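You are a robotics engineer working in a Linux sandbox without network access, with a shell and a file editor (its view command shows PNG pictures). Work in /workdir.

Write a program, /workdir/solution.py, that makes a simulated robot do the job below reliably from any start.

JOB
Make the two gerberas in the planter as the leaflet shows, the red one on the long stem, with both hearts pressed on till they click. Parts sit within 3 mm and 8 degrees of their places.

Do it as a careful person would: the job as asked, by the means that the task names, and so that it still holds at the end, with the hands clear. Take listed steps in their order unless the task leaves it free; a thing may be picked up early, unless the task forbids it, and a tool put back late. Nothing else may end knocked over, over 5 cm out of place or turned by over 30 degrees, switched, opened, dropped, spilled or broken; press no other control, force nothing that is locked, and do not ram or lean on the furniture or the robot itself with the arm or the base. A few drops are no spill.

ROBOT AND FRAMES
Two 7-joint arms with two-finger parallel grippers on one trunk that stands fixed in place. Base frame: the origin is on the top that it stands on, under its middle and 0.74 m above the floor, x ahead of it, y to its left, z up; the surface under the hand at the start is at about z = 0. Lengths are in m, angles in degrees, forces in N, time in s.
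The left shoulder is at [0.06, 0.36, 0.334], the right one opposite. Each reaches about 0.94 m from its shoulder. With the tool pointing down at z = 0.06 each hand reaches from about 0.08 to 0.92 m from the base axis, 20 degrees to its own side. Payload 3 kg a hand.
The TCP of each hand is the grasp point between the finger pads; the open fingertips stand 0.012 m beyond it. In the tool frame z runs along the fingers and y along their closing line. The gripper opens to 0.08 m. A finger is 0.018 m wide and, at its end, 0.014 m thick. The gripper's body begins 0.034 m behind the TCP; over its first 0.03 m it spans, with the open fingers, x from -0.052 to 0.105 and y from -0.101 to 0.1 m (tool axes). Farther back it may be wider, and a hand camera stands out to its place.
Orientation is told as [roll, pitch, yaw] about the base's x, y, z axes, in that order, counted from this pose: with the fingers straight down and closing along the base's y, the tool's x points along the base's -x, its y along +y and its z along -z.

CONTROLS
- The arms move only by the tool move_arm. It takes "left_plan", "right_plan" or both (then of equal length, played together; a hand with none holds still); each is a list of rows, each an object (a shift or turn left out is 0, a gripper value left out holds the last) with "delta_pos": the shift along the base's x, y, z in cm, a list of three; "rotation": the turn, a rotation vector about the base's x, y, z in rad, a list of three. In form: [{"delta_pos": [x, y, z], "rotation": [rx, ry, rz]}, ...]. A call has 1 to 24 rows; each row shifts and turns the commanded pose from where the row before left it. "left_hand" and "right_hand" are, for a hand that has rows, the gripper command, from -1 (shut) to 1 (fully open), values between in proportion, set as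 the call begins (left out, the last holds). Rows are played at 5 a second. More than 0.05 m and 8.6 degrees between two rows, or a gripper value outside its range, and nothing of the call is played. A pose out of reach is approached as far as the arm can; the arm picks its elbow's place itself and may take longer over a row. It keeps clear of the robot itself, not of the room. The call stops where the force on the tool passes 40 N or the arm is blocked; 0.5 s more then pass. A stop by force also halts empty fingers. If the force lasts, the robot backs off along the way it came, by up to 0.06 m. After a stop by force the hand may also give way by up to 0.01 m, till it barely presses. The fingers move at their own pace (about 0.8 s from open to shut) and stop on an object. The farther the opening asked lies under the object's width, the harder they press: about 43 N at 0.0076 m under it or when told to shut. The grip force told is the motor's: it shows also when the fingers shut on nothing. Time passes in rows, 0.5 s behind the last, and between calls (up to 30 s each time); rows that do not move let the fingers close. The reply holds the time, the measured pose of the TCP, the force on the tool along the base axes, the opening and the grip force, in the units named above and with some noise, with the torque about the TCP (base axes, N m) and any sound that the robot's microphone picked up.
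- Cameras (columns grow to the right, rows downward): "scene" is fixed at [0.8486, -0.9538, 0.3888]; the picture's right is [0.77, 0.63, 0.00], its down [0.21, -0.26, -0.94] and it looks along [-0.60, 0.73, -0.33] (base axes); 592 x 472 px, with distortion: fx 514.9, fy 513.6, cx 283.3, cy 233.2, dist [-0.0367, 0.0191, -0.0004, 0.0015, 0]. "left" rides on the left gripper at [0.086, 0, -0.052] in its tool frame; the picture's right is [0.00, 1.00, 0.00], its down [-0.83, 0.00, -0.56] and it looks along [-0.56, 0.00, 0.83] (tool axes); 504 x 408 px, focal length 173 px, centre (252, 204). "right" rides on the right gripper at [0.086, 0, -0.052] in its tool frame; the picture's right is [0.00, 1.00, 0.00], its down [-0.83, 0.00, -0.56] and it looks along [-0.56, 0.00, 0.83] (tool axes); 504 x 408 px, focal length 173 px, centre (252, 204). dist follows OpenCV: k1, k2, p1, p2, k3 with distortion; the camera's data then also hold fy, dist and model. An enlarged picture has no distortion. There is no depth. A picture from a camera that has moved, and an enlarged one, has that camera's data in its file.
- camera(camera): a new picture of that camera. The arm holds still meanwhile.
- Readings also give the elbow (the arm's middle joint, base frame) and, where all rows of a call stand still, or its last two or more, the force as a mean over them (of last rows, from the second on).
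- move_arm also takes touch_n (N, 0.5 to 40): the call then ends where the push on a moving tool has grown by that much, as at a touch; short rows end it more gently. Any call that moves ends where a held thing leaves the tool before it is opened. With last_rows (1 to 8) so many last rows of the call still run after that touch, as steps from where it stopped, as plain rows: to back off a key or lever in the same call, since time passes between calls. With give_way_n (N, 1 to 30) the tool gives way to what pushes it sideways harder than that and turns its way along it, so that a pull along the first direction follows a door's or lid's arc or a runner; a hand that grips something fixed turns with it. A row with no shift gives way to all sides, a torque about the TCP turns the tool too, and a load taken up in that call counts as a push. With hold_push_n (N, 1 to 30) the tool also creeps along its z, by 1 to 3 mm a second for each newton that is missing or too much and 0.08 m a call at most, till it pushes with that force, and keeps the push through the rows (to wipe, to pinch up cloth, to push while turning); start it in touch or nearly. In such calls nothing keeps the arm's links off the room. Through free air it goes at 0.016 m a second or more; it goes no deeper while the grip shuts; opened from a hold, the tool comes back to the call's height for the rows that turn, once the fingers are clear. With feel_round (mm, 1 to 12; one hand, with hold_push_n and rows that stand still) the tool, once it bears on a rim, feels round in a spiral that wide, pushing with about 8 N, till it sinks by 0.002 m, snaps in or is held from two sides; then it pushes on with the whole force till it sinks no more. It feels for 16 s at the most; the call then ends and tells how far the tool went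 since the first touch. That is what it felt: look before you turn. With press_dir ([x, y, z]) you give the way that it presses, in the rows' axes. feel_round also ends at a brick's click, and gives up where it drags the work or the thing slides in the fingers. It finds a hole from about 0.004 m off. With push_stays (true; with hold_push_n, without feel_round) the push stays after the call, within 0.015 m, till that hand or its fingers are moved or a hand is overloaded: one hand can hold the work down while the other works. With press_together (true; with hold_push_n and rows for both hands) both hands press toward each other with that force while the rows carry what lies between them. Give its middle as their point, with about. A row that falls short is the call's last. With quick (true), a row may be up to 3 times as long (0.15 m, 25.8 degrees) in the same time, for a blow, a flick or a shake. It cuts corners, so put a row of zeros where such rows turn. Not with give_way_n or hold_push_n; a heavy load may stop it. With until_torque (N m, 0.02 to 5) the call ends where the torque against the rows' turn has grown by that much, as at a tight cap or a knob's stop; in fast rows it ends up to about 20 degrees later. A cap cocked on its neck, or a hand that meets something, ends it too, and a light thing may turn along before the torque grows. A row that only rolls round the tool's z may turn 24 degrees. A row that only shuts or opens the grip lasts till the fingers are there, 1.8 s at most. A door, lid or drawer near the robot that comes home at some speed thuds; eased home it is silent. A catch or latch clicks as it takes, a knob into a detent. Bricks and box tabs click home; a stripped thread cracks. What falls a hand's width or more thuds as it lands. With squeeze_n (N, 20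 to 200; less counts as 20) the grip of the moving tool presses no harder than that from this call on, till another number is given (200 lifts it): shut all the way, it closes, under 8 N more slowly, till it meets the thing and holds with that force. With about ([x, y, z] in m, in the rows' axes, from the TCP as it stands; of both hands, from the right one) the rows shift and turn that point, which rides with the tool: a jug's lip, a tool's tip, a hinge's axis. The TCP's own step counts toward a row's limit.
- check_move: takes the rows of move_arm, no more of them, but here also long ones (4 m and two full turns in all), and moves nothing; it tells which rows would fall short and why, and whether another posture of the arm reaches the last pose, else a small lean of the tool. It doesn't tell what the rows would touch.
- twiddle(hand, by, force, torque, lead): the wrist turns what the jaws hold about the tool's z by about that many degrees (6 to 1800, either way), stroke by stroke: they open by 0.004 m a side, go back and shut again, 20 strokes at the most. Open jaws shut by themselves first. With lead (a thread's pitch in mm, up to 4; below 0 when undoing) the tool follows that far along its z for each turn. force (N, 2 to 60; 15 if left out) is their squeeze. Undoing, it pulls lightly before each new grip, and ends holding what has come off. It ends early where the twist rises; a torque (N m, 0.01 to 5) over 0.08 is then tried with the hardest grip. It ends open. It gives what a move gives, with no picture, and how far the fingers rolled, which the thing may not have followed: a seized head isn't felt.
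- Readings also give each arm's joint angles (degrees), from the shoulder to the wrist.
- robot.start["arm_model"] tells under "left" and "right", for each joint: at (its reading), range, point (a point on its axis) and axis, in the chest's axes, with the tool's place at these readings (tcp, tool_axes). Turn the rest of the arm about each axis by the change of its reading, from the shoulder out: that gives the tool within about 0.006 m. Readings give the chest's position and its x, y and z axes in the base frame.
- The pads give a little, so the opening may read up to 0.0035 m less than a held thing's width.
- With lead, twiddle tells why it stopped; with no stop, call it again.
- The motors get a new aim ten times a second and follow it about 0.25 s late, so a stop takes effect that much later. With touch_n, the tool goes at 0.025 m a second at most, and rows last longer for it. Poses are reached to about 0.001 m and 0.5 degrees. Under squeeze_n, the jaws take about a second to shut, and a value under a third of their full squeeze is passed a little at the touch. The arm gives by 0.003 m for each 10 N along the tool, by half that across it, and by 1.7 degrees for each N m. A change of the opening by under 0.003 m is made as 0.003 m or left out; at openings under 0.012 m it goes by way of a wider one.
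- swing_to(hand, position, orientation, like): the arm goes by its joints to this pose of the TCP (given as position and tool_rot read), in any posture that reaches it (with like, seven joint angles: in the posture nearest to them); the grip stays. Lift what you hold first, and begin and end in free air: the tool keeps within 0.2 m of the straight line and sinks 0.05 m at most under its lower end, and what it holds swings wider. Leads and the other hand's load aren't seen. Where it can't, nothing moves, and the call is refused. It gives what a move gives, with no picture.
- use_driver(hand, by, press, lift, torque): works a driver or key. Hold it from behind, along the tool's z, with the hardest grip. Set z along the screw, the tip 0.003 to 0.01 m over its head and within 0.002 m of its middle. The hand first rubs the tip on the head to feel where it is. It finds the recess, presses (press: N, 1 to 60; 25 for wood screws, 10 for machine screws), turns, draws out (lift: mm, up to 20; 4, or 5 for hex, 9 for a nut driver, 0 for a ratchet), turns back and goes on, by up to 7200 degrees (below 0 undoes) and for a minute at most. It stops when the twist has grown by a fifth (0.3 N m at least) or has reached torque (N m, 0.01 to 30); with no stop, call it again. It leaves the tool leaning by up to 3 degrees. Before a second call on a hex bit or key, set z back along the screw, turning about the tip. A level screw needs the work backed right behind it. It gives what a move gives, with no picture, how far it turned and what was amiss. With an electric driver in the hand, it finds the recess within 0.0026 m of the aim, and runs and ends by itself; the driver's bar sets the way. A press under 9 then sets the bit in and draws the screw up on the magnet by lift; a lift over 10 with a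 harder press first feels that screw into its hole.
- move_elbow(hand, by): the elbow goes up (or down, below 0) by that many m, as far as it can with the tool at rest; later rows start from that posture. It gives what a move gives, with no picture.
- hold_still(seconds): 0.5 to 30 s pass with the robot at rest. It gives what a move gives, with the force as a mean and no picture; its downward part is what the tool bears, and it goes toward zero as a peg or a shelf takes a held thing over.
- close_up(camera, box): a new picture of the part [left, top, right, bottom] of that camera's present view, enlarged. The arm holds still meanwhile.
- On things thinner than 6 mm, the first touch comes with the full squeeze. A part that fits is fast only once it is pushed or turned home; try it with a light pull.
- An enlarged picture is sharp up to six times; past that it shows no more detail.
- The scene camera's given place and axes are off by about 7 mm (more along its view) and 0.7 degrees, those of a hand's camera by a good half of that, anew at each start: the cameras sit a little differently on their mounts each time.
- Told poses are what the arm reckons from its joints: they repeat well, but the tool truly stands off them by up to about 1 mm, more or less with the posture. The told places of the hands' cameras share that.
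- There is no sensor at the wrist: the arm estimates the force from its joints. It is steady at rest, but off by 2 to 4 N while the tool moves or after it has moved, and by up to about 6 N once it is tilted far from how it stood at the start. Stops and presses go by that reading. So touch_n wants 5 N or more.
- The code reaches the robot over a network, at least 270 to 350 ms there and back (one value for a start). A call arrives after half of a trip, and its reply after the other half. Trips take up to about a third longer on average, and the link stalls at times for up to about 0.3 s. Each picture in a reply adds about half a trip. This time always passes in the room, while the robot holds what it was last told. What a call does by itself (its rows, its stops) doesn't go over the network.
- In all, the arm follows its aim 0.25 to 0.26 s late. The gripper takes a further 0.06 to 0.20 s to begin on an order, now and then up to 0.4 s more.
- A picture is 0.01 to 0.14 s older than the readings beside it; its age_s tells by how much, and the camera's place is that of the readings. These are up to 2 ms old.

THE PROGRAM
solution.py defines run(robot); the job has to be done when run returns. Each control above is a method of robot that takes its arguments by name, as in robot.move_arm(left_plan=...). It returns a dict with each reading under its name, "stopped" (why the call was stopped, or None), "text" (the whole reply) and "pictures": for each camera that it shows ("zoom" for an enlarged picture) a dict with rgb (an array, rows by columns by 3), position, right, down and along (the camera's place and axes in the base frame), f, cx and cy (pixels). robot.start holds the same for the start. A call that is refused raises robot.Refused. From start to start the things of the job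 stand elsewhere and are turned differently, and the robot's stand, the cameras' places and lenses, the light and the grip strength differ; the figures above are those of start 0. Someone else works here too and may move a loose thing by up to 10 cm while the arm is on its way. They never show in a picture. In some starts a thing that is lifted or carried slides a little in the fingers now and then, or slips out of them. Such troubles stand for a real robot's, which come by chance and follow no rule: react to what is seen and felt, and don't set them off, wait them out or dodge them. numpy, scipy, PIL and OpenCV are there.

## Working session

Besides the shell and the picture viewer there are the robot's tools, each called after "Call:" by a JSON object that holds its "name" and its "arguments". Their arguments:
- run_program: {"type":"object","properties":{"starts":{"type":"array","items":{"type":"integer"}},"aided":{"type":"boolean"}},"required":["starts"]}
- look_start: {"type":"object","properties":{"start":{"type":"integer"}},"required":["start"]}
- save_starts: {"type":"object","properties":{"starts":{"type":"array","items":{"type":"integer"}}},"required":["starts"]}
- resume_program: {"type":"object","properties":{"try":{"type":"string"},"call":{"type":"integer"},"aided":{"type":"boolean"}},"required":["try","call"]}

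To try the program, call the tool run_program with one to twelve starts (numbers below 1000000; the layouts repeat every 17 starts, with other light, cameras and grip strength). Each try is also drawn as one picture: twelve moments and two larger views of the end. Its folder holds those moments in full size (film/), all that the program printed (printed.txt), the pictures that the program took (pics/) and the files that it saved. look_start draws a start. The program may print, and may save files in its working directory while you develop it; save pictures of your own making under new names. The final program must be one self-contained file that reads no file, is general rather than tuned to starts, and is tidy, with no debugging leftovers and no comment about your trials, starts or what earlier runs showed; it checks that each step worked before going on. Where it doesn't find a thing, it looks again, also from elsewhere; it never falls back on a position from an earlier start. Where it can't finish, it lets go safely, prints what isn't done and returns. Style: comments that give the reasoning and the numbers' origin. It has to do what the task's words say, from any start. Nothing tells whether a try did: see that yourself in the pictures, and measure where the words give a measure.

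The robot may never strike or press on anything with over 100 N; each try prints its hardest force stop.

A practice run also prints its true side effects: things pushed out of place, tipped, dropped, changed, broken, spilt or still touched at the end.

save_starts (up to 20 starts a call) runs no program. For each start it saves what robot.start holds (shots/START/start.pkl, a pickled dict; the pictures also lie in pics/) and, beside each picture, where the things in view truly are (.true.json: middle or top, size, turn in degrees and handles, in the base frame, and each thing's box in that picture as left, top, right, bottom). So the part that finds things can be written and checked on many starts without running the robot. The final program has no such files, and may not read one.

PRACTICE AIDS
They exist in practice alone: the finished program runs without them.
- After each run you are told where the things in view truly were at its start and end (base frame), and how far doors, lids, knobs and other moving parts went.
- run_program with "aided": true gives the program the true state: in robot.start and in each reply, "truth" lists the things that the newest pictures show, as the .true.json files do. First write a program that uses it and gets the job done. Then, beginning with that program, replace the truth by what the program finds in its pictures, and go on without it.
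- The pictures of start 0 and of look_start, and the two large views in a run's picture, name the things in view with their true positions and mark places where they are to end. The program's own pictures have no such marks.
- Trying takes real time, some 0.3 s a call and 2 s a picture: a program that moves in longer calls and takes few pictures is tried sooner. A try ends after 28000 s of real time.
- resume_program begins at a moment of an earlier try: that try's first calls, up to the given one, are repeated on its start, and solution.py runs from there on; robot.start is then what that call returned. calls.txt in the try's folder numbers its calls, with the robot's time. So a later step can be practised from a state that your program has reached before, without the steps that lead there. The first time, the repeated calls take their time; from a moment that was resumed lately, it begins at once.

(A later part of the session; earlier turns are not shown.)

```bash
cd /workdir && sed -n 290,562p src/f_job.py
```

```text
            for socket, flower in zip(sockets, self.flowers):
                for part in flower:
                    part.point = level(socket) + part.point[2] * UP
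            x, y, _ = sockets[1] - sockets[0]
            self.sockets, self.room.planter = sockets, (np.mean(sockets, axis=0), np.arctan2(y, x))
        return True

    def calibrate(self, hand):
        """Find how the camera sits on the hand (off by some 4 mm and 0.4 degrees), from views of a hub.

        Turning the wrist shows the shift; views from several places with the same turn show the tilt."""
        def stations(ring, lift):
            return lambda axes: [ring.point + axes @ np.array(offset) + lift * UP for offset in (
                (0, 0, -0.23), (0.05, 0.06, -0.15), (0, 0, -0.07), (-0.07, 0, -0.07), (-0.04, -0.06, -0.15))]

        # Any hub will do that faces up: on the table, or else on a flower.
        rings = [part for part in self.room.parts if part.kind not in STEMS + (HEART,)
                 and not any(part in flower[:-1] for flower in self.flowers)]
        options = [(way.worth - 0.15 * lift - 0.05 * (ring not in self.loose()), way, ring, lift)
                   for ring in rings for lift in (0, 0.05, 0.11)
                   for way in postures(self.room, hand, Route(tool_axes(YAWS), stations(ring, lift), None, dict(opening=0.08)))[:1]]
        if not options:
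            raise Trouble(f"no ring for setting up the {hand.name} camera")
        _, way, ring, lift = max(options, key=lambda option: option[0])
        hand.shunned.append(hand.arm.frames(way.q[-1])[6])
        rolls = np.tile(way.q[0], (24, 1))
        rolls[:, 6] = np.linspace(hand.arm.low[6] + 0.1, hand.arm.high[6] - 0.1, 24)
        rolls = rolls[gaps(self.room, hand, rolls, opening=0.08) > 0.02]
        rolls = [rolls[np.argmax(np.cos(rolls[:, 6] - way.q[0, 6] - by))] for by in (2.1, -2.1) if len(rolls)]
        sightings = []
        for k, q in enumerate(rolls + list(way.q)):
            if k <= len(rolls):
                self.travel(hand, np.vstack([q, way.q]))
            else:
                hand.go(hand.arm.frames(q)[6][0])
            view = hand.look_at(ring.point, 0.04)
            ray, match = HUB_OUTLINE.sight(view, ring.point, UP, 0.025)
            if match < 0.4:
                raise Lost(f"the {ring.kind.name} is not where it was")
            sightings.append((view.eye, view.axes, ray @ view.axes))

        def misses(x):
            seat = Rotation.from_rotvec(x[3:6]).as_matrix()
            return np.ravel([np.cross(axes @ seat @ ray, x[6:] - eye - axes @ x[:3]) for eye, axes, ray in sightings])

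        # The scales are the doubts: of a sighting, of the seat as the robot's data give it, of the arm's height.
        fit = least_squares(lambda x: np.r_[misses(x) / 0.0002, x[:3] / 0.003, x[3:6] / 0.005, (x[8] - ring.point[2]) / 0.0005],
                            np.r_[np.zeros(6), ring.point], x_scale=0.001)
        if abs(misses(fit.x)).max() > 0.0007:
            raise Lost(f"the views for setting up the {hand.name} camera disagree")
        hand.mount, hand.calibrated, hand.shunned = fit.x[:6], True, []

    def measure(self, hand, route, axes, outline, point, name, axis=UP):
        """Where a thing is, from the route's first look and, if there is room, from the second."""
        aside = route.aside(axes)
        q, free = hand.arm.track(hand.q, np.linspace(hand.tcp, aside, 4) - hand.tcp)
        clear = free.min() > PLAY and gaps(self.room, hand, q, other_q=hand.other.q, low=True, **route.scene).min() > 0.008
        eyes, rays, height = [], [], point[2]
        for reach in (0.015, 0.004):
            view = hand.look_at(point, reach + 0.025)
            ray, match = outline.sight(view, point, axis, reach)
            if match < 0.35:
                raise Lost(f"the {name} is not where it was")
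            eyes, rays = eyes + [view.eye], rays + [ray]
            point, miss = meeting_point(eyes, rays, height, 0.0007)
            if len(rays) == 2 or not clear or not hand.can_go(aside):
                break
            hand.go(aside, wary=True)
        if miss > 0.0008:
            raise Lost(f"two views of the {name} disagree")
        return point

    def viewpoints(self, hand, place):
        """Three postures from which the camera sees a place plainly and from well apart, and what they are worth."""
        def station(out, above):
            return Route(tool_axes(YAWS[::3]), lambda axes: [place + axes @ ([out, 0, -above] - CAMERA)], None, dict(opening=JAWS))

        ways = [way for offset in ((0.13, 0.25), (0.2, 0.22), (0.15, 0.35), (0.03, 0.33))
                for way in postures(self.room, hand, station(*offset))]
        if not ways:
            return 0, []
        eyes = np.array([hand.arm.frames(way.q[0])[6][0] + way.axes @ CAMERA for way in ways])
        patch = place + 0.005 * UP + 0.015 * circle(5)
        lines = patch[:, None] + (eyes[:, None] - patch)[:, :, None] * np.linspace(0.02, 0.7, 50)[:, None]
        plain = (self.room.distance(lines).min(-1) > 0.002).mean(-1)
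        worth, sights, chosen = 1 + plain + 15 * np.array([way.worth for way in ways]), unit(eyes - place), []
        for _ in range(3):
            best = worth.argmax()
            chosen.append((worth[best], ways[best].q))
            worth = worth * np.minimum(np.linalg.norm(sights - sights[best], axis=1) / 0.7, 1)
        return sum(worth for worth, _ in chosen), [q for _, q in chosen]

    def look_round(self, place, reach):
        """Enlarged views of all within reach of a place, from three sides."""
        (_, stations), hand = max(((self.viewpoints(hand, place), hand) for hand in self.hands),
                                  key=lambda option: option[0][0] + 0.1 * (option[1] not in self.resting) + option[1].calibrated)
        views = []
        hand.grip(JAWS)
        for q in sorted(stations, key=lambda q: q[0, 6]):
            try:
                self.travel(hand, q)
                views.append(hand.look_at(place, reach))
            except Trouble as trouble:
                print(trouble)
        return views

    def examine(self, kind, place):
        """Find how a part lies near a place, if it is there; one that shows off the middle or faintly gets a second look."""
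        for reach in (0.05, 0.015):
            views = self.look_round(place, reach + max(kind.radius, kind.height / 2))
            if len(views) < 2:
                return
            score, part = Search(views, kind, self.room).best(place, reach)
            if score < 0.9:
                return
            if score > 1.3 and apart(part.middle(), place) < 0.03:
                break
            place = part.middle()
        # Green on green, a part on the felt has only its edges and its pattern to show.
        if score > (0.9 if kind.colour == "green" and self.room.ground(place) == PLANTER[2] else 1.15):
            self.room.parts.append(part)

    def account_for_parts(self):
        """Look closely at the parts that have moved, and for those that are missing."""
        for part in self.loose():
            if not part.sure:
                self.room.parts.remove(part)
                self.examine(part.kind, part.middle())
        for kind in KINDS:
            if len(self.loose(kind)) < self.wanted(kind):
                for place in hiding_places(self.charts, kind, self.room, self.lost_at):
                    if len(self.loose(kind)) < self.wanted(kind):
                        self.examine(kind, place)
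            if len(self.loose(kind)) < self.wanted(kind):
                raise Lost(f"the {kind.name} was not found")


# ---------------------------------------------------------------- the job

class Job(Bench):
    """Taking the parts and fitting them."""

    def __init__(self, robot):
        super().__init__(robot)
        self.holes = {}             # where each stem stood in the block
        self.undone = []

    def destination(self, kind, flower, room):
        """Where a part's foot goes in, how deep, and what it is meant to touch there."""
        if kind in STEMS:
            return self.sockets[flower], SOCKET_DEPTH, [room.planter]
        tip = self.sockets[flower] + (STEMS[flower].height - SOCKET_DEPTH) * UP
        rings = [step[flower] for step in STEPS].index(kind) - 1
        own = [part for part in room.parts if apart(part.point, tip) < 0.01]
        if self.flowers[flower]:
            tip = self.flowers[flower][0].point
        return tip, PIN - rings * SEPAL.height, own

    def in_bloom(self):
        """The room as it will be with both flowers standing."""
        room = Room()
        room.leaflet, room.planter, room.block = self.room.leaflet, self.room.planter, self.room.block
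        room.parts = [part for part in self.loose() if part.kind not in STEMS]
        for socket, stem in zip(self.sockets, STEMS):
            tip = socket + (stem.height - SOCKET_DEPTH) * UP
            room.parts += [Part(stem, tip), Part(LARGE_RED, tip - 0.019 * UP), Part(SMALL_RED, tip - 0.008 * UP)]
        return room

    def supports(self, part):
        """The planter or the block, if a part lies on top of it."""
        return [box for box in (self.room.planter, self.room.block) if box and part.middle()[2] > box[0][2]
                and part.kind not in STEMS and abs(part.axis[2]) > 0.97]

    def choose(self, room, part, flower=None):
        """The best grasp: one with which the part goes straight to its flower, else one to fetch it to a better place."""
        direct, fetch, placing = [], [], []
        for shift in (0, 0.021, -0.021):
            for pitch in FETCHING_PITCHES:
                for hand in self.hands:
                    # An upright tool grips best, and a hand that is at work already saves a change of arms.
                    cost = 0.008 * abs(pitch) + 0.15 * abs(shift) + 0.0005 * (hand in self.resting)
                    held = as_gripped(part.kind, pitch, shift)
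                    taking = ease(room, hand, pick_route(part, held, self.supports(part)))
                    fetch.append(Grasp(taking - cost, hand, held, False))
                    if flower is not None and pitch in PLACING_PITCHES and not shift:
                        fitting = ease(room, hand, place_route(held, *self.destination(part.kind, flower, room)))
                        direct.append(Grasp(min(taking, fitting) - cost, hand, held, True))
                        placing.append(fitting - cost)
                if max(grasp.worth for grasp in direct or fetch) > 0.018 - 0.008 * abs(pitch):
                    break
            if part.kind in STEMS or max(grasp.worth for grasp in fetch) > 0.012:
                break
        best, fetch = (max(grasps, key=lambda grasp: grasp.worth) for grasps in (direct or fetch, fetch))
        return best if part.kind in STEMS or best.worth > min(fetch.worth, max(placing, default=1)) - 0.005 else fetch

    def choose_fallen(self, part):
        """The best grasp for a part that doesn't face up."""
        grips = [by_the_rim(part.kind, pitch) for pitch in (SHAFT_PITCHES if part.kind in STEMS else RIM_PITCHES)]
        return max((Grasp(min(ease(self.room, hand, pick_route(part, held, self.supports(part))), 0.01) - 0.0003 * rank, hand, held, False)
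                    for rank, held in enumerate(grips) for hand in self.hands), key=lambda grasp: grasp.worth)

    def pick(self, part, grasp):
        hand, kind, route = grasp.hand, part.kind, pick_route(part, grasp.held, self.supports(part))
        if not hand.calibrated:
            self.calibrate(hand)
        hand.grip(route.scene["opening"])
        axes = self.approach(hand, route)
        # A part that doesn't face up has just been measured from three sides, and is taken as it was found.
        faces_up = part.axis[2] > 0.7
        if faces_up:
            part.point = self.measure(hand, route, axes, outline_of(kind), part.point, kind.name, part.axis)
        first, _, near, grip = route.places(axes)
        try:
            hand.go(near, axes, wary=True)
            hand.go(grip, wary=True)
            hand.settle(grip)
            held = Part(kind, (part.point - hand.tcp) @ hand.axes, part.axis @ hand.axes)
            hand.held = self.close_in_sight(hand, held) if faces_up else self.close_on_rim(hand, held, grasp.held.width)
        except Trouble as trouble:
            part.sure = False
            hand.grip(route.scene["opening"])
            hand.go(hand.tcp + first - grip)
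            raise Lost(str(trouble)) from None
        hand.askew = not part.stands()
        self.room.parts.remove(part)
        if kind in STEMS and part.stands():
            self.holes[kind] = level(part.point) + BLOCK[2] * UP
        hand.go(first)
        if kind in STEMS and faces_up:
            hand.remeasure()

    @staticmethod
    def close_in_sight(hand, expected):
        """Close the fingers on a part, watching how it shifts. Returns it in the tool's axes."""
        seen = hand.sighted(expected, expected.axis)
        if np.linalg.norm(seen.point - expected.point) > 0.003:
            raise Trouble(f"the {seen.kind.name} has moved")
        # Seen this flat, an outline's small errors count for more; they drop out of the part's later shifts.
        hand.bias = expected.point - seen.point
        hand.grip(0)
        if not hand.holds(seen.width):
            raise Trouble(f"the fingers missed the {seen.kind.name}")
        expected.point[1] = 0
        held = hand.sighted(expected, expected.axis)
        held.point += hand.bias
        return held

    @staticmethod
    def close_on_rim(hand, held, width):
        hand.grip(0)
        if hand.opening < 0.75 * width - 0.002:
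            raise Trouble(f"the fingers missed the {held.kind.name}")
        held.point[1], held.width = 0, hand.opening
        return held

    def lower(self, hand, mouth, depth):
        """Thread the held part and bring it to bear on its seat."""
        kind, foot = hand.held.kind, hand.held.foot()
        # The chamfers catch it from 1.9 mm off; where it lands on the rim, a step to each side is tried.
        for along, beside in ((0, 0), (0.002, 0), (-0.002, 0), (0, 0.002), (0, -0.002)):
            hand.settle(mouth + 0.003 * UP + along * camera_side(hand.axes) + beside * hand.axes[:, 1], foot)
            # Heights are known to about 2 mm, and the arm gives by 2 mm under a few newtons.
            bears = hand.push(-(0.007 + depth) * UP, 7) or hand.push(-0.003 * UP, 7)
            short = hand.carried().foot()[2] - mouth[2] + depth
            if short < depth - 0.004:
                break
            hand.rise(0.005)
        # A heart bears 3 mm above its seat until it is pressed.
        if bears and short < (0.004 if kind is HEART else 0.003):
            return
        hand.rise(depth - short + 0.03)
        if not bears:
            raise Lost(f"there was nothing under the {kind.name}")
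```

```bash
cd /workdir && cat src/a_kin.py
```

```text
from collections import namedtuple

import cv2
import numpy as np
from scipy.ndimage import map_coordinates
from scipy.optimize import least_squares, minimize
from scipy.sparse.csgraph import dijkstra
from scipy.spatial.transform import Rotation

UP = np.array([0.0, 0.0, 1.0])
CLOSING = np.array([0.0, 1.0, 0.0])         # the fingers' closing line, in the tool's axes
TOOL_DOWN = np.diag([-1.0, 1.0, -1.0])      # the tool's axes at roll = pitch = yaw = 0


# ---------------------------------------------------------------- geometry

def unit(v):
    v = np.asarray(v, float)
    return v / np.maximum(np.linalg.norm(v, axis=-1, keepdims=True), 1e-12)


def dot(a, b):
    return np.sum(a * b, axis=-1)


def turn(axis, angle):
    """Rotation matrices about the coordinate axis 0, 1 or 2; the angle may be an array."""
    angle = np.asarray(angle, float)
    i, j = (axis + 1) % 3, (axis + 2) % 3
    m = np.zeros(angle.shape + (3, 3))
    m[..., axis, axis] = 1
    m[..., i, i] = m[..., j, j] = np.cos(angle)
    m[..., j, i] = np.sin(angle)
    m[..., i, j] = -np.sin(angle)
    return m


def tool_axes(yaw, pitch=0.0):
    """The tool turned by yaw and leaning about its closing line; a pitch above 0 lifts the camera."""
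    return turn(2, yaw) @ turn(1, pitch) @ TOOL_DOWN


def roll_pitch_yaw(axes):
    """The tool's axes as the robot tells them, in degrees."""
    m = axes @ TOOL_DOWN
    yaw = np.arctan2(m[1, 0], m[0, 0])
    m = turn(2, -yaw) @ m
    return np.degrees([np.arctan2(-m[1, 2], m[1, 1]), np.arctan2(-m[2, 0], m[0, 0]), yaw]).tolist()


def heading(angle):
    return np.array([np.cos(angle), np.sin(angle), 0.0])


def circle(count):
    return np.array([heading(2 * np.pi * k / count) for k in range(count)])


def level(v):
    return v * np.array([1.0, 1.0, 0.0])


def apart(a, b):
    """Distance along the table."""
    return np.linalg.norm(level(a - b), axis=-1)


def across(axis):
    """Two unit vectors square to an axis."""
    first = unit(np.cross(axis, np.eye(3)[np.argmin(abs(axis))]))
    return np.array([first, np.cross(axis, first)])


def tipped(axis):
    """A rotation that takes the upright to an axis."""
    return np.column_stack([*across(axis), axis])


# ---------------------------------------------------------------- the arms

class Arm:
    """Kinematics and outline of one arm. Joint angles are in radians and unmirrored."""

    def __init__(self, name, start):
        model = start["arm_model"][name]
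        point, axis = np.array(model["point"]), np.array(model["axis"])
        self.name = name
        self.shoulder = np.array(start["chest position"]) + point[0]
        # One arm is the other's mirror image, and counts its roll joints the other way round.
        mirror = np.sign(axis[0][2])
        self.sign = np.array([mirror, 1, mirror, 1, mirror, 1, mirror])
        limits = np.radians(model["range"]) * self.sign[:, None]
        self.low, self.high = limits.min(1), limits.max(1)
        self.upper = np.linalg.norm(point[2] - point[1])
        self.crank = np.linalg.norm(point[3] - point[2])
        self.fore = abs((point[4] - point[3]) @ axis[4])
        self.length = abs((np.array(model["tcp"]) - point[5]) @ axis[6])
        self.offset = np.linalg.norm(np.cross(point[6] - point[5], axis[6]))

    def frames(self, q):
        """Origin and axes of the seven links; the last is the tool's, with the TCP as origin."""
        q = np.asarray(q, float)
        steps = [(0, 0, 0), (0, 0, 0), (0, 0, self.upper), (self.crank, 0, 0),
                 (-self.crank, 0, self.fore), (0, 0, 0), (-self.offset, 0, self.length)]
        p, r, out = self.shoulder + np.zeros(q.shape[:-1] + (3,)), np.eye(3), []
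        for k, step in enumerate(steps):
            p = p + r @ np.array(step, float)
            r = r @ turn(1 if k % 2 else 2, q[..., k])
            out.append((p, r))
        return out

    def facing(self, tcp, z):
        """The way square to the tool's z that, seen from above, leads to the shoulder."""
        back = level(self.shoulder - tcp)
        back = back - UP * (dot(back, z) / np.minimum(z[..., 2], -0.1))[..., None]
        return unit(back - z * dot(back, z)[..., None])

    def solve(self, tcp, axes, swivel):
        """Joints for tool poses (arrays broadcast), and their room to the nearest limit (below 0: none).

        The swivel turns the wrist about the tool's z, away from where it faces the shoulder;
        that fixes the arm's one spare freedom, and 0 is the elbow straight up."""
        swivel = np.asarray(swivel, float)[..., None]
        x, z = axes[..., 0], axes[..., 2]
        back = self.facing(tcp, z)
        x6 = back * np.cos(swivel) + np.cross(z, back) * np.sin(swivel)
        y6 = np.cross(z, x6)
        z = z + 0 * x6
        reach = tcp - self.length * z + self.offset * x6 - self.shoulder
        d = np.linalg.norm(reach, axis=-1)
        a, b = np.hypot(self.upper, self.crank), np.hypot(self.fore, self.crank)
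        bend_a, bend_b = np.arctan2(self.crank, self.upper), np.arctan2(self.crank, self.fore)
        cos_elbow = (d * d - a * a - b * b) / (2 * a * b)
        q4 = np.arccos(np.clip(cos_elbow, -1, 1)) + bend_a + bend_b
        # The forearm lies on a cone round the line from shoulder to wrist, square to the wrist's axis.
        cone = np.arccos(np.clip((d * d + b * b - a * a) / (2 * d * b), -1, 1)) + bend_b
        u = unit(reach)
        ux, uz = dot(u, x6), dot(u, z)
        cos_wrist = np.cos(cone) / np.hypot(ux, uz)
        q6 = np.arctan2(-ux, uz) - np.arccos(np.clip(cos_wrist, -1, 1))
        z5 = z * np.cos(q6)[..., None] - x6 * np.sin(q6)[..., None]
        y4 = unit(np.cross(u, z5))
        x4 = np.cross(y4, z5)
        q5 = np.arctan2(-dot(y6, x4), dot(y6, y4))
        z3 = z5 * np.cos(q4)[..., None] - x4 * np.sin(q4)[..., None]
        q7 = np.arctan2(dot(x, y6), dot(x, x6))
        q7 = (q7 - self.low[6] + 0.2) % (2 * np.pi) + self.low[6] - 0.2
        # Of the two shoulder postures take the one that faces the wrist.
        side = np.where(dot(z3[..., :2], reach[..., :2]) < 0, -1.0, 1.0)
        q1 = np.arctan2(side * z3[..., 1], side * z3[..., 0])
        q2 = side * np.arccos(np.clip(z3[..., 2], -1, 1))
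        y2 = np.stack([-np.sin(q1), np.cos(q1), 0 * q1], -1)
        q3 = np.arctan2(-dot(y4, np.cross(y2, z3)), dot(y4, y2))
        q = np.stack(np.broadcast_arrays(q1, q2, q3, q4, q5, q6, q7), -1)
        return q, np.where((abs(cos_elbow) < 1) & (abs(cos_wrist) < 1), self.play(q), -1.0)

    def play(self, q):
        return np.minimum(q - self.low, self.high - q).min(-1)

    def track(self, q, shift):
        """Joints after the tool has gone straight by a shift, as in rows, where the arm moves them as little as it can.

        Also their least room on the way; none near a dead point, where they have to rush and the arm
        would swing its elbow wide. Elsewhere a joint turns by under 5 degrees for a centimetre."""
        def step(q):
            frames = self.frames(q)
            axis = np.stack([axes[..., 1 if k % 2 else 2] for k, (_, axes) in enumerate(frames)], -2)
            lever = frames[6][0][..., None, :] - np.stack([origin for origin, _ in frames], -2)
            rates = np.concatenate([np.cross(axis, lever), axis], -1)
            return (rates @ np.linalg.solve(np.swapaxes(rates, -1, -2) @ rates + 1e-8 * np.eye(6), twist))[..., 0]

        count = int(np.linalg.norm(shift, axis=-1).max() / 0.035) + 1
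        twist, room = np.concatenate([shift, 0 * shift], -1)[..., None] / count, self.play(q)
        for _ in range(count):
            change = step(q + step(q) / 2)
            q = q + change
            calm = abs(change).max(-1) < 0.01 + 9 * np.linalg.norm(shift, axis=-1) / count
            room = np.where(calm, np.minimum(room, self.play(q)), -1.0)
        return q, room

    def balls(self, q, opening=0.05, load=()):
        """Middles and radii of balls that cover the arm, and the link that each belongs to.
        The fingers count as link 7; the load, given as (x, y, z, radius) in the tool's axes, as link 8."""
        fingers = [(7, x, side * (opening / 2 + out), z, radius) for side in (-1, 1)
                   for x, out, z, radius in FINGER_BALLS]
        table = np.array(ARM_BALLS + fingers + [(8, *ball) for ball in load])
        link = table[:, 0].astype(int)
        table[link < 6, 2] *= self.sign[0]
        middles = [origin[..., None, :] + table[np.minimum(link, 6) == k, 1:4] @ np.swapaxes(axes, -1, -2)
                   for k, (origin, axes) in enumerate(self.frames(q))]
        return np.concatenate(middles, -2), table[:, 4], link


# (link, x, y, z, radius) in the links' axes, as the castings and the hand measure in the scene camera.
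ARM_BALLS = (
    [(0, 0, y, z, 0.062) for y, z in ((0, -0.16), (-0.01, -0.1), (-0.04, -0.04), (-0.07, 0))]
    + [(1, 0, y, z, 0.06) for y, z in ((0.07, 0), (0.04, 0.05), (0, 0.11), (0, 0.17))]
    + [(2, x, y, z, 0.058) for x, y, z in ((0, 0, -0.09), (0.035, 0.03, -0.04), (0.082, 0.055, 0))]
    + [(3, x, y, z, 0.058) for x, y, z in ((0, -0.055, 0), (-0.04, -0.03, 0.04), (-0.082, 0, 0.09))]
    + [(4, 0, y, z, r) for y, z, r in ((0, -0.23, 0.058), (0.035, -0.18, 0.05), (0.065, -0.13, 0.04),
                                       (0.08, -0.07, 0.042), (0.08, 0, 0.05), (0.035, 0, 0.05))]
    + [(5, x, 0, z, r) for x, z, r in ((0, 0, 0.055), (-0.088, -0.03, 0.052), (-0.088, 0.02, 0.052),
                                       (-0.088, 0.07, 0.048))]
    + [(6, 0, y, -0.054, 0.022) for y in (-0.079, -0.053, -0.026, 0, 0.026, 0.053, 0.079)]
    + [(6, 0, y, -0.08, 0.028) for y in (-0.073, -0.037, 0, 0.037, 0.073)]
    + [(6, x, y, -0.043, 0.01) for x in (-0.009, 0.009) for y in (-0.092, 0.092)]
    + [(6, -0.036, 0, -0.06, 0.021), (6, -0.036, 0, -0.076, 0.021), (6, 0.092, 0, -0.062, 0.023),
       (6, 0.065, 0, -0.095, 0.016), (6, 0, 0, -0.12, 0.046), (6, 0, -0.06, -0.122, 0.026),
       (6, 0, 0.06, -0.122, 0.026)])
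# (x, distance outward from the pad, z, radius): a finger is 18 mm wide and thickens towards its root.
FINGER_BALLS = ((0, 0.007, 0.002, 0.01), (0, 0.009, -0.01, 0.012), (0, 0.014, -0.025, 0.015))


def to_box(points, middle, axes, half):
    """Distance from points to a box (below 0 inside)."""
    over = abs((points - middle) @ axes) - half
    return np.linalg.norm(np.maximum(over, 0), axis=-1) + np.minimum(over.max(-1), 0)


def to_rod(points, a, b, radius):
    """Distance from points to a rod with round ends."""
    a, b = np.asarray(a, float), np.asarray(b, float)
    t = np.clip((points - a) @ (b - a) / max((b - a) @ (b - a), 1e-12), 0, 1)
    return np.linalg.norm(points - a - t[..., None] * (b - a), axis=-1) - radius


def to_drum(points, foot, radius, height, axis=UP):
    """Distance from points to a cylinder."""
    up = (points - foot) @ axis
    side = np.linalg.norm(points - foot - up[..., None] * axis, axis=-1) - radius
    end = abs(up - height / 2) - height / 2
    return np.hypot(np.maximum(side, 0), np.maximum(end, 0)) + np.minimum(np.maximum(side, end), 0)


def to_mast(points):
    """Distance to the robot's camera mast on the base axis: foot, plate and leaning pole (measured in pictures)."""
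    return np.minimum.reduce([
        to_drum(points, np.zeros(3), 0.05, 0.065), to_drum(points, np.zeros(3), 0.034, 0.09),
        to_box(points, np.array([-0.018, 0, 0.101]), np.eye(3), np.array([0.096, 0.025, 0.012])),
        to_rod(points, (0, 0, 0.11), (-0.19, 0, 0.95), 0.021)])


def to_plinth(points, shoulder):
    """Distance to the fixed casting under a shoulder, which reaches 0.155 m back."""
    foot = level(shoulder)
    return np.minimum.reduce([
        to_drum(points, foot, 0.062, 0.15), to_drum(points, foot, 0.078, 0.06),
        to_box(points, foot + [-0.085, 0, 0.045], np.eye(3), np.array([0.07, 0.075, 0.045])),
        to_box(points, foot + [-0.085, 0, 0.008], np.eye(3), np.array([0.07, 0.097, 0.008]))])


def to_guard(points, shoulder):
    """Distance to the drum round an arm's foot that the robot itself keeps the hands out of (as check_move tells)."""
    return to_drum(points, level(shoulder), 0.098, 0.16)
```

```bash
cd /workdir && cat src/e_find.py src/e_find_z.py
```

```text
# ---------------------------------------------------------------- finding things from high above

CELL = 0.002
GRID = np.moveaxis(np.mgrid[-0.2:0.95:CELL, -0.9:0.9:CELL, 0:1], 0, -1)[:, :, 0]      # all the table within reach
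FELT = np.array([0.194, 0.054])             # the planter's green top, inside its frame
SOCKET_PITCH, HOLE_PITCH = 0.119, 0.1       # of the planter and of the block


def features(view):
    """Rays to a picture's SIFT features, and their descriptors."""
    grey = cv2.cvtColor(view.rgb, cv2.COLOR_RGB2GRAY)
    size = 1000 / view.size[0]
    grey = cv2.resize(grey, None, fx=size, fy=size, interpolation=cv2.INTER_AREA if size < 1 else cv2.INTER_CUBIC)
    spots, descriptors = cv2.SIFT_create(3000).detectAndCompute(grey, None)
    return view.rays((np.reshape([spot.pt for spot in spots], (-1, 2)) + 0.5) / size - 0.5), descriptors


def stereo(one, two):
    """The places of features that two views share."""
    (a, ours), (b, theirs), base = features(one), features(two), two.eye - one.eye
    if min(len(a), len(b)) < 2:
        return np.zeros((0, 3))
    # Partners lie in one plane with both eyes, up to the cameras' errors of about 1.5 degrees.
    possible = (abs(unit(np.cross(a, base)) @ b.T) < 0.025).astype(np.uint8)
    pairs = [best[0] for best in cv2.BFMatcher().knnMatch(ours, theirs, 2, mask=possible)
             if len(best) == 2 and best[0].distance < 0.7 * best[1].distance]
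    a, b = a[[pair.queryIdx for pair in pairs]], b[[pair.trainIdx for pair in pairs]]
    cos = dot(a, b)
    depth = (a @ base - cos * (b @ base)) / np.maximum(1 - cos * cos, 1e-6)
    return (one.eye + a * depth[:, None])[(depth > 0) & (cos < 0.996)]


def find_leaflet(pairs):
    """The leaflet, from pairs of views: most features lie on its print, in a plane of known lean."""
    points = np.vstack([stereo(*pair) for pair in pairs])
    points = points[(points[:, 2] > 0.015) & (points[:, 2] < LEAFLET_HEIGHT + 0.01) & (apart(points, 0) < 1.2)]
    if len(points) < 40:
        return None
    setback = points[:, 2] * np.tan(LEAFLET_LEAN)

    def off(x):
        return points @ heading(x[0]) - setback - x[1]

    guess = max(((yaw, offset) for yaw in np.radians(np.arange(-120, 121, 3)) for offset in np.arange(0.1, 1, 0.008)),
                key=lambda x: (abs(off(x)) < 0.008).sum())
    yaw, offset = least_squares(off, guess, loss="cauchy", f_scale=0.004).x
    back = heading(yaw)
    along = points[abs(off((yaw, offset))) < 0.012] @ np.cross(UP, back)
    along = max((along[abs(along - middle) < LEAFLET_WIDTH / 2] for middle in along), key=len, default=along)
    if len(along) < 40:
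        return None
    first, last = np.percentile(along, [1, 99])
    # Where the print hasn't all been seen, the rest of it may lie to either side.
    half = LEAFLET_WIDTH - 0.01 - (last - first) / 2
    return back * offset + np.cross(UP, back) * (first + last) / 2, back, half


def work_area(room, points):
    """Whether table places lie within the arms' reach and before the strip along the wall."""
    middle, back, _ = room.leaflet
    return ((points - middle) @ back < STORE_FRONT + 0.02) & (apart(points, 0) < 0.92)


class Chart:
    """A view with its colours counted from the table's own, which takes out the light's cast."""

    def __init__(self, view, room):
        self.view = view
        self.free = work_area(room, GRID)
        # The leaflet has flowers and hearts printed on it.
        self.cover(room.leaflet_corners())
        table = GRID[::3, ::3][(self.free & (GRID[..., 0] > 0) & (apart(GRID, 0) < 0.7))[::3, ::3]]
        table = np.log(self.sample(table[None])[0] + 10.0)
        # In any light the table is paler than the kit's wood and petals, which may fill most of a close view.
        table = table[(table.min(1) > np.log(30)) & (np.ptp(table, axis=1) < 0.42)]
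        self.white = np.median(table, axis=0) if len(table) > 5 else np.full(3, np.log(200.0))

    def sample(self, points):
        pixels = self.view.pixels(points).astype(np.float32)
        return cv2.remap(self.view.rgb, pixels[..., 0], pixels[..., 1], cv2.INTER_LINEAR)

    def shows(self, colour, points=None):
        """Where a two-dimensional array of places, or else the picture, has a colour. The limits lie midway
        between the things' logarithms of red over green, green over blue and brightness (given in brackets)."""
        rgb = self.view.rgb if points is None else self.sample(points)
        r, g, b = np.moveaxis(np.log(rgb + np.float32(10)) - self.white, -1, 0)
        warm, yellow, bright = r - g, g - b, np.maximum(r, g)
        tests = {"red": [warm > 0.55],                                                          # (1.0, -0.1, 0)
                 "yellow": [yellow > 0.7, warm > -0.05, warm < 0.55, bright > -0.4],            # (0.2, 1.1, 0.1)
                 "green": [warm < -0.12, yellow > 0.03],                                        # (-0.3, 0.3, -0.5)
                 "brown": [warm > 0.05, warm < 0.55, yellow > 0, bright < -0.35],               # (0.2, 0.2, -0.7)
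                 "wood": [warm > 0.1, warm < 0.4, yellow > 0.08, yellow < 0.4, bright > -0.6],  # (0.2, 0.2, -0.15)
                 "table": [abs(warm) < 0.1, abs(yellow) < 0.15, bright > -0.45]}
        return np.logical_and.reduce(tests[colour])

    def cover(self, corners):
        """Leave out what lies behind a convex thing with these corners."""
        flat = self.view.at_height(self.view.pixels(corners), 0.005)
        cells = np.clip((flat - GRID[0, 0])[:, 1::-1] / CELL, -9999, 9999).round().astype(np.int32)
        self.free = cv2.fillConvexPoly(self.free.astype(np.uint8), cv2.convexHull(cells), 0) > 0

    def strange(self, colour, room):
        """A picture that is 1 where a colour shows, but only 0.5 where something known may account for it."""
        planter = box_corners(room.planter, PLANTER + 0.004)
        known = [room.leaflet_corners(), planter[1::2] if colour == "green" else planter[:0] if colour == "red" else planter]
        known += [part.corners() for part in room.parts if colour in (part.kind.colour, "brown")]
        if colour == "brown" and room.block:
            known.append(box_corners(room.block, BLOCK + 0.004))
        weight = np.ones(self.view.rgb.shape[:2], np.float32)
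        for corners in filter(len, known):
            cv2.fillConvexPoly(weight, cv2.convexHull(np.clip(self.view.pixels(corners), -9999, 9999).astype(np.int32)), 0.5)
        # The heart's golden prickles leave small holes in its brown.
        return weight * cv2.morphologyEx(self.shows(colour).astype(np.uint8), cv2.MORPH_CLOSE, np.ones((5, 5)))

    def mask(self, colour, height):
        """Where the plane at a height shows a colour, but for what is covered."""
        points = GRID + height * UP
        eye = self.view.eye
        behind = ((eye + (points - eye) * (eye[2] - 0.005) / (eye[2] - height) - GRID[0, 0]) / CELL).astype(np.float32)
        free = cv2.remap(self.free.astype(np.uint8), behind[..., 1], behind[..., 0], cv2.INTER_NEAREST)
        return self.shows(colour, points) * free.astype(np.float32)

    def discs(self, kind, height):
        """(score, place) for the blobs of a kind's size and colour, with none of that colour round them."""
        radius = np.hypot(*np.mgrid[-30:31, -30:31]) * CELL - kind.radius
        score = contrast(self.mask(kind.colour, height), radius < -0.002, (radius > 0.003) & (radius < 0.012))
        # A sepal ring's leaves fill two thirds of their circle.
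        score /= 0.65 if kind is SEPAL else 1
        found = []
        while score.max() > 0.6:
            place = GRID.reshape(-1, 3)[score.argmax()]
            # Things on the floor beyond the table's edge have no table round them.
            round_it = place + (kind.radius + 0.015) * circle(24)[None]
            if height > 0.05 or self.shows("table", round_it).mean() > 0.4:
                found.append((score.max(), place))
            score[apart(GRID, place) < kind.radius + 0.01] = 0
        return found

    def oblong(self, colour, height, size, known):
        """Score, middle and yaw of the best rectangle of a colour.
        A half hidden one fits in many places, so the known place, if any, has a head start."""
        mask, best = self.mask(colour, height), (0, GRID[0, 0], known[1] if known else 0)
        offsets = np.moveaxis(np.mgrid[-56:57, -56:57], 0, -1) * CELL
        for step, count in ((10, 9), (1.5, 4)):
            for yaw in best[2] + np.radians(step) * np.arange(-count, count + 1):
                over = (abs(offsets @ turn(2, yaw)[:2, :2]) - size / 2).max(-1)
                score = contrast(mask, over < 0, (over > 0.002) & (over < 0.012))
                if known and abs(np.sin(yaw - known[1])) < 0.04:
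                    score += 0.08 * (apart(GRID, known[0]) < 0.004)
                best = max(best, (score.max(), GRID.reshape(-1, 3)[score.argmax()], yaw), key=lambda option: option[0])
        return best

    def stem(self, kind, feet):
        """For stems standing at these places: how green their length is, and how bare beyond their ends."""
        def green(heights):
            return self.shows("green", feet[:, None] + heights[:, None] * UP).mean(1)

        beyond = np.r_[np.linspace(0, 0.018, 6), kind.height + np.linspace(0.012, 0.035, 8)]
        return green(np.linspace(BLOCK[2] + 0.005, kind.height, 30)) - 0.5 * green(beyond)


def contrast(mask, inside, outside):
    return cv2.filter2D(mask, -1, inside / inside.sum() - outside / outside.sum(), borderType=cv2.BORDER_CONSTANT)


def find_box(charts, colour, height, size, known):
    """Middle and yaw of a box from the views that show it about as well as the best one, or None."""
    found = sorted((chart.oblong(colour, height, size, known) for chart in charts), key=lambda option: -option[0])
    score, middle, yaw = found[0]
    found = [option for option in found if option[0] > score - 0.1 and apart(option[1], middle) < 0.025]
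    if score < 0.5:
        return None
    return np.mean([option[1] for option in found], axis=0), np.angle(sum(np.exp(2j * option[2]) for option in found)) / 2


def find_stems(charts, block, kinds):
    """Stems of these kinds in the block's two holes, as far as they show."""
    near = np.mgrid[-0.014:0.0141:0.001, -0.014:0.0141:0.001, 0:1].reshape(3, -1).T
    found = {}
    for side in (-1, 1):
        feet = level(block[0]) + side * HOLE_PITCH / 2 * heading(block[1]) + near
        for kind in kinds:
            # Each view may be off by a few millimetres, so each finds its own best place.
            scores = [chart.stem(kind, feet) - 8 * apart(near, 0) for chart in charts]
            weights = np.array([max(score.max(), 0.01) ** 4 for score in scores])
            foot = np.average([feet[score.argmax()] for score in scores], axis=0, weights=weights)
            found[side, kind] = np.mean([score.max() for score in scores]), Part(kind, foot + kind.height * UP)
    options = [[found[key] for key in zip(sides, kinds)] for sides in ((-1, 1), (1, -1))]
    return [part for score, part in max(options, key=lambda option: sum(score for score, _ in option)) if score > 0.3]


def find_discs(charts, kind, count, foot=0.0):
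    """The best so many rings or hearts of a kind that lie at a height."""
    widest = foot + (0.007 if kind is HEART else 0.003)
    sightings = sorted((disc for chart in charts for disc in chart.discs(kind, widest)), key=lambda disc: -disc[0])
    parts = []
    while sightings and len(parts) < count:
        score, place = sightings[0]
        same = [p for s, p in sightings if s > score - 0.1 and apart(p, place) < 0.025]
        parts.append(Part(kind, np.mean(same, axis=0) + (foot + kind.height) * UP))
        sightings = [(s, p) for s, p in sightings if apart(p, place) > 0.025]
    return parts


# ---------------------------------------------------------------- parts that lie anyhow

# A part as it looks from one of its ends (way: 1 from the top, -1 from the foot), with heights counted from that end.
# edges: what shows there; inner and outer: just within and without its silhouette; skin: points of its patterned surface.
Figure = namedtuple("Figure", "way edges inner outer skin")


def dish(inner, outer, height, sag=0.0):
    """Points spread over a ring, which sinks by the sag towards its rim."""
    k = np.arange(160)
    radius = np.sqrt(inner ** 2 + (outer ** 2 - inner ** 2) * k / 160)
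    return np.c_[radius * np.cos(2.4 * k), radius * np.sin(2.4 * k), height - sag * (radius / outer) ** 2]


def figures(kind):
    if kind in STEMS:
        def rod(more):
            flanks = [(0.003, 0, 0.003, -PIN, 1), (0.0085, -PIN, 0.004, -0.056, 1), (0.004, -0.06, 0.004, -kind.height, 2)]
            return Outline([(0.001, end, 0, 360, 0.4) for end in (1.5 * more, -kind.height - 1.5 * more)],
                           [(r0 + more, h0, r1 + more, h1, weight) for r0, h0, r1, h1, weight in flanks])

        edges = Outline([], stem_outline(kind).sides + [(0.0085, -PIN - 0.002, 0.004, -0.056, 0.5)])
        return [Figure(1, edges, rod(-0.002), rod(0.002), None)]
    if kind is HEART:
        def drum(more, upper, lower):
            radius = 0.014 + more
            return Outline([(radius, upper, 90, 270, 1), (radius, lower, -90, 90, 1)], [(radius, upper, radius, lower, 0.4)])

        foot = Outline([(0.0138, 0, 90, 270, 0.6), (0.014, -0.01, -90, 90, 0.4), (0.003, -0.001, 0, 360, 1)], rough=0.0005)
        return [Figure(1, HEART_OUTLINE, drum(-0.003, -0.004, -0.012), drum(0.003, -0.002, -0.014), dish(0, 0.012, 0, 0.003)),
                Figure(-1, foot, drum(-0.003, -0.002, -0.01), drum(0.003, 0, -0.012), dish(0, 0.007, 0))]
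    foot = Outline([(0.0094, 0, 0, 360, 1), (0.0032, -0.0012, 0, 360, 1), (0.0044, 0, 0, 360, 0.3)])
    return [Figure(way, edges, Outline([(radius, height, 0, 360, 1) for radius in (kind.radius - 0.007, kind.radius / 2)]),
                   Outline([(kind.radius + 0.002, height, 0, 360, 1)]), dish(0.012, kind.radius - 0.003, height))
            for way, edges, height in ((1, HUB_OUTLINE, -0.0085), (-1, foot, -0.002))]


class Search:
    """The search for one part in close views from several sides."""

    def __init__(self, views, kind, room):
        self.views, self.kind, self.room = views, kind, room
        self.colours = [Chart(view, room).strange(kind.colour, room) for view in views]
        self.greys = [np.log(view.rgb.mean(2, dtype=np.float32) + 20) for view in views]

    def score(self, figure, middle, axis, slack):
        """How well the views bear out poses that are right within the slack. Colour and edges give up to 1 each,
        and the views' agreement on the pattern up to 0.5: the part itself gets 1.25 or more, other things 1.1 at most."""
        kind, score, patterns = self.kind, 0, []
        end = middle + axis * kind.height / 2
        for view, colour, grey in zip(self.views, self.colours, self.greys):
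            def blurred(image, blur):
                return cv2.GaussianBlur(image, (0, 0), blur * view.scale(middle))

            colour = blurred(colour, max(slack, 0.0007))
            for outline, sign in ((figure.inner, 1), (figure.outer, -1)):
                pixels, normals = outline.drawn(view, end, axis)
                score += sign * dot(looked_up(colour, pixels), np.linalg.norm(normals, axis=-1))
            score += figure.edges.match(view, end, axis, slack / 2)
            if kind not in STEMS:
                first = unit(np.cross(axis, heading(1)))
                skin = view.pixels(end[:, None] + figure.skin @ np.stack([first, np.cross(axis, first), axis], -2))
                pattern = blurred(grey, max(slack / 2, 0.0005)) - blurred(grey, max(2 * slack, 0.002))
                patterns.append(unit(np.tanh(10 * looked_up(pattern, skin))))
        score += 0.5 * sum(dot(a, b) for a, b in zip(patterns, patterns[1:] + patterns[:1]))
        # It can't reach into the table, nor be in the place of another part.
        sunk = np.maximum(self.half_height(axis) - middle[:, 2] - 0.004, 0)
        taken = np.any([np.linalg.norm(middle - part.middle(), axis=1) < (0.016 if part.kind is HEART else 0.007)
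                        for part in self.room.parts], axis=0)
        return score / len(self.views) - 40 * sunk - taken

    def half_height(self, axis):
        return self.kind.height / 2 * abs(axis[..., 2]) + 0.9 * self.kind.radius * apart(axis, 0)

    def evolve(self, figure, place, reach):
        """Breed poses from a scatter round a place, looking ever more sharply. Half of them begin lying flat."""
        rng, kind = np.random.default_rng(0), self.kind
        count = 30000 if kind in STEMS else 5000        # a thin thing is the more easily missed
        middle, propped = level(place + rng.uniform(-reach, reach, (count, 3))), rng.integers(2, size=count)
        lean = np.pi / 2 + propped * rng.normal(0, 0.3, count) if kind in STEMS else propped * rng.uniform(0, np.pi / 2, count)
        axis = (turn(2, rng.uniform(0, 2 * np.pi, count)) @ turn(1, lean))[..., 2]
        ground = place[2] if place[2] > PLANTER[2] + 0.03 else self.room.ground(middle)
        middle[:, 2] = ground + self.half_height(axis) + propped * rng.uniform(-0.005, 0.01, count)
        for slack in np.geomspace(0.004, 0.00015, 16):
            scores = self.score(figure, middle, axis, slack)
            best = np.argsort(-scores)[:40]
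            steps = rng.normal(0, slack, (2, 12, 40, 3)) * np.linspace(0, 1.5, 12)[:, None, None]
            middle = np.vstack(middle[best] + steps[0])
            axis = unit(np.vstack(axis[best] + steps[1] / max(kind.radius, kind.height / 2)))
            if kind in STEMS:
                axis[40:80] *= -1       # it is nearly alike from both ends
        return scores.max(), middle[0], axis[0] * figure.way

    def best(self, place, reach):
        """The score and the pose of what is most like the part within reach of a place."""
        score, middle, axis = max((self.evolve(figure, place, reach) for figure in figures(self.kind)), key=lambda found: found[0])
        half, ground = self.kind.height / 2, self.room.ground(middle)
        # The height tells more surely than the lean that it lies flat.
        if abs(axis[2]) > 0.96 and middle[2] < ground + half + 0.002:
            axis, middle[2] = UP * np.sign(axis[2]), middle[2] if ground else half
        return score, Part(self.kind, middle + half * axis, axis)


def hiding_places(charts, kind, room, near):
    """Where to look for a missing part, the likeliest first: where views from above show its colour
    unaccounted for; then on and round the planter, whose colours and flowers may hide it."""
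    found = []
    for chart in charts:
        strange = cv2.morphologyEx((chart.strange(kind.colour, room) == 1).astype(np.uint8), cv2.MORPH_OPEN, np.ones((3, 3)))
        _, _, sizes, pixels = cv2.connectedComponentsWithStats(strange)
        for size, pixel in zip(sizes[1:, cv2.CC_STAT_AREA], pixels[1:]):
            ray = np.linspace(chart.view.at_height(pixel, 0.2), chart.view.at_height(pixel, 0.01), 60)
            # A sixth of a heart has 1 square centimetre, a large ring 65.
            if 0.0001 < size / chart.view.scale(ray[-1]) ** 2 < 0.009 and work_area(room, ray[-1]):
                found.append(ray[np.argmax(np.append(room.distance(ray[:-1]) < 0.006, True))])
    # A falling part bounces up to 0.3 m away, and a true one shows in most views.
    found = [place for place in found if apart(place, near) < 0.5]
    places = []
    for place in sorted(found, key=lambda place: apart(place, near) / 0.2 - 3 * sum(apart(np.array(found), place) < 0.03) / len(charts)):
        if len(places) < 4 and all(apart(place, other) > 0.04 for other in places):
            places.append(place)
    middle, yaw = room.planter
    round_it = [middle + turn(2, yaw) @ [x, y, -0.03 * bool(y)] for y in (0, 0.07, -0.07) for x in (-0.08, 0, 0.08)]
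    heads = [part.point for part in room.parts if part.kind is SEPAL and part.point[2] > 0.1]
    return places[:2] + sorted(places[2:] + round_it + heads + [level(near)], key=lambda place: apart(place, near))
```

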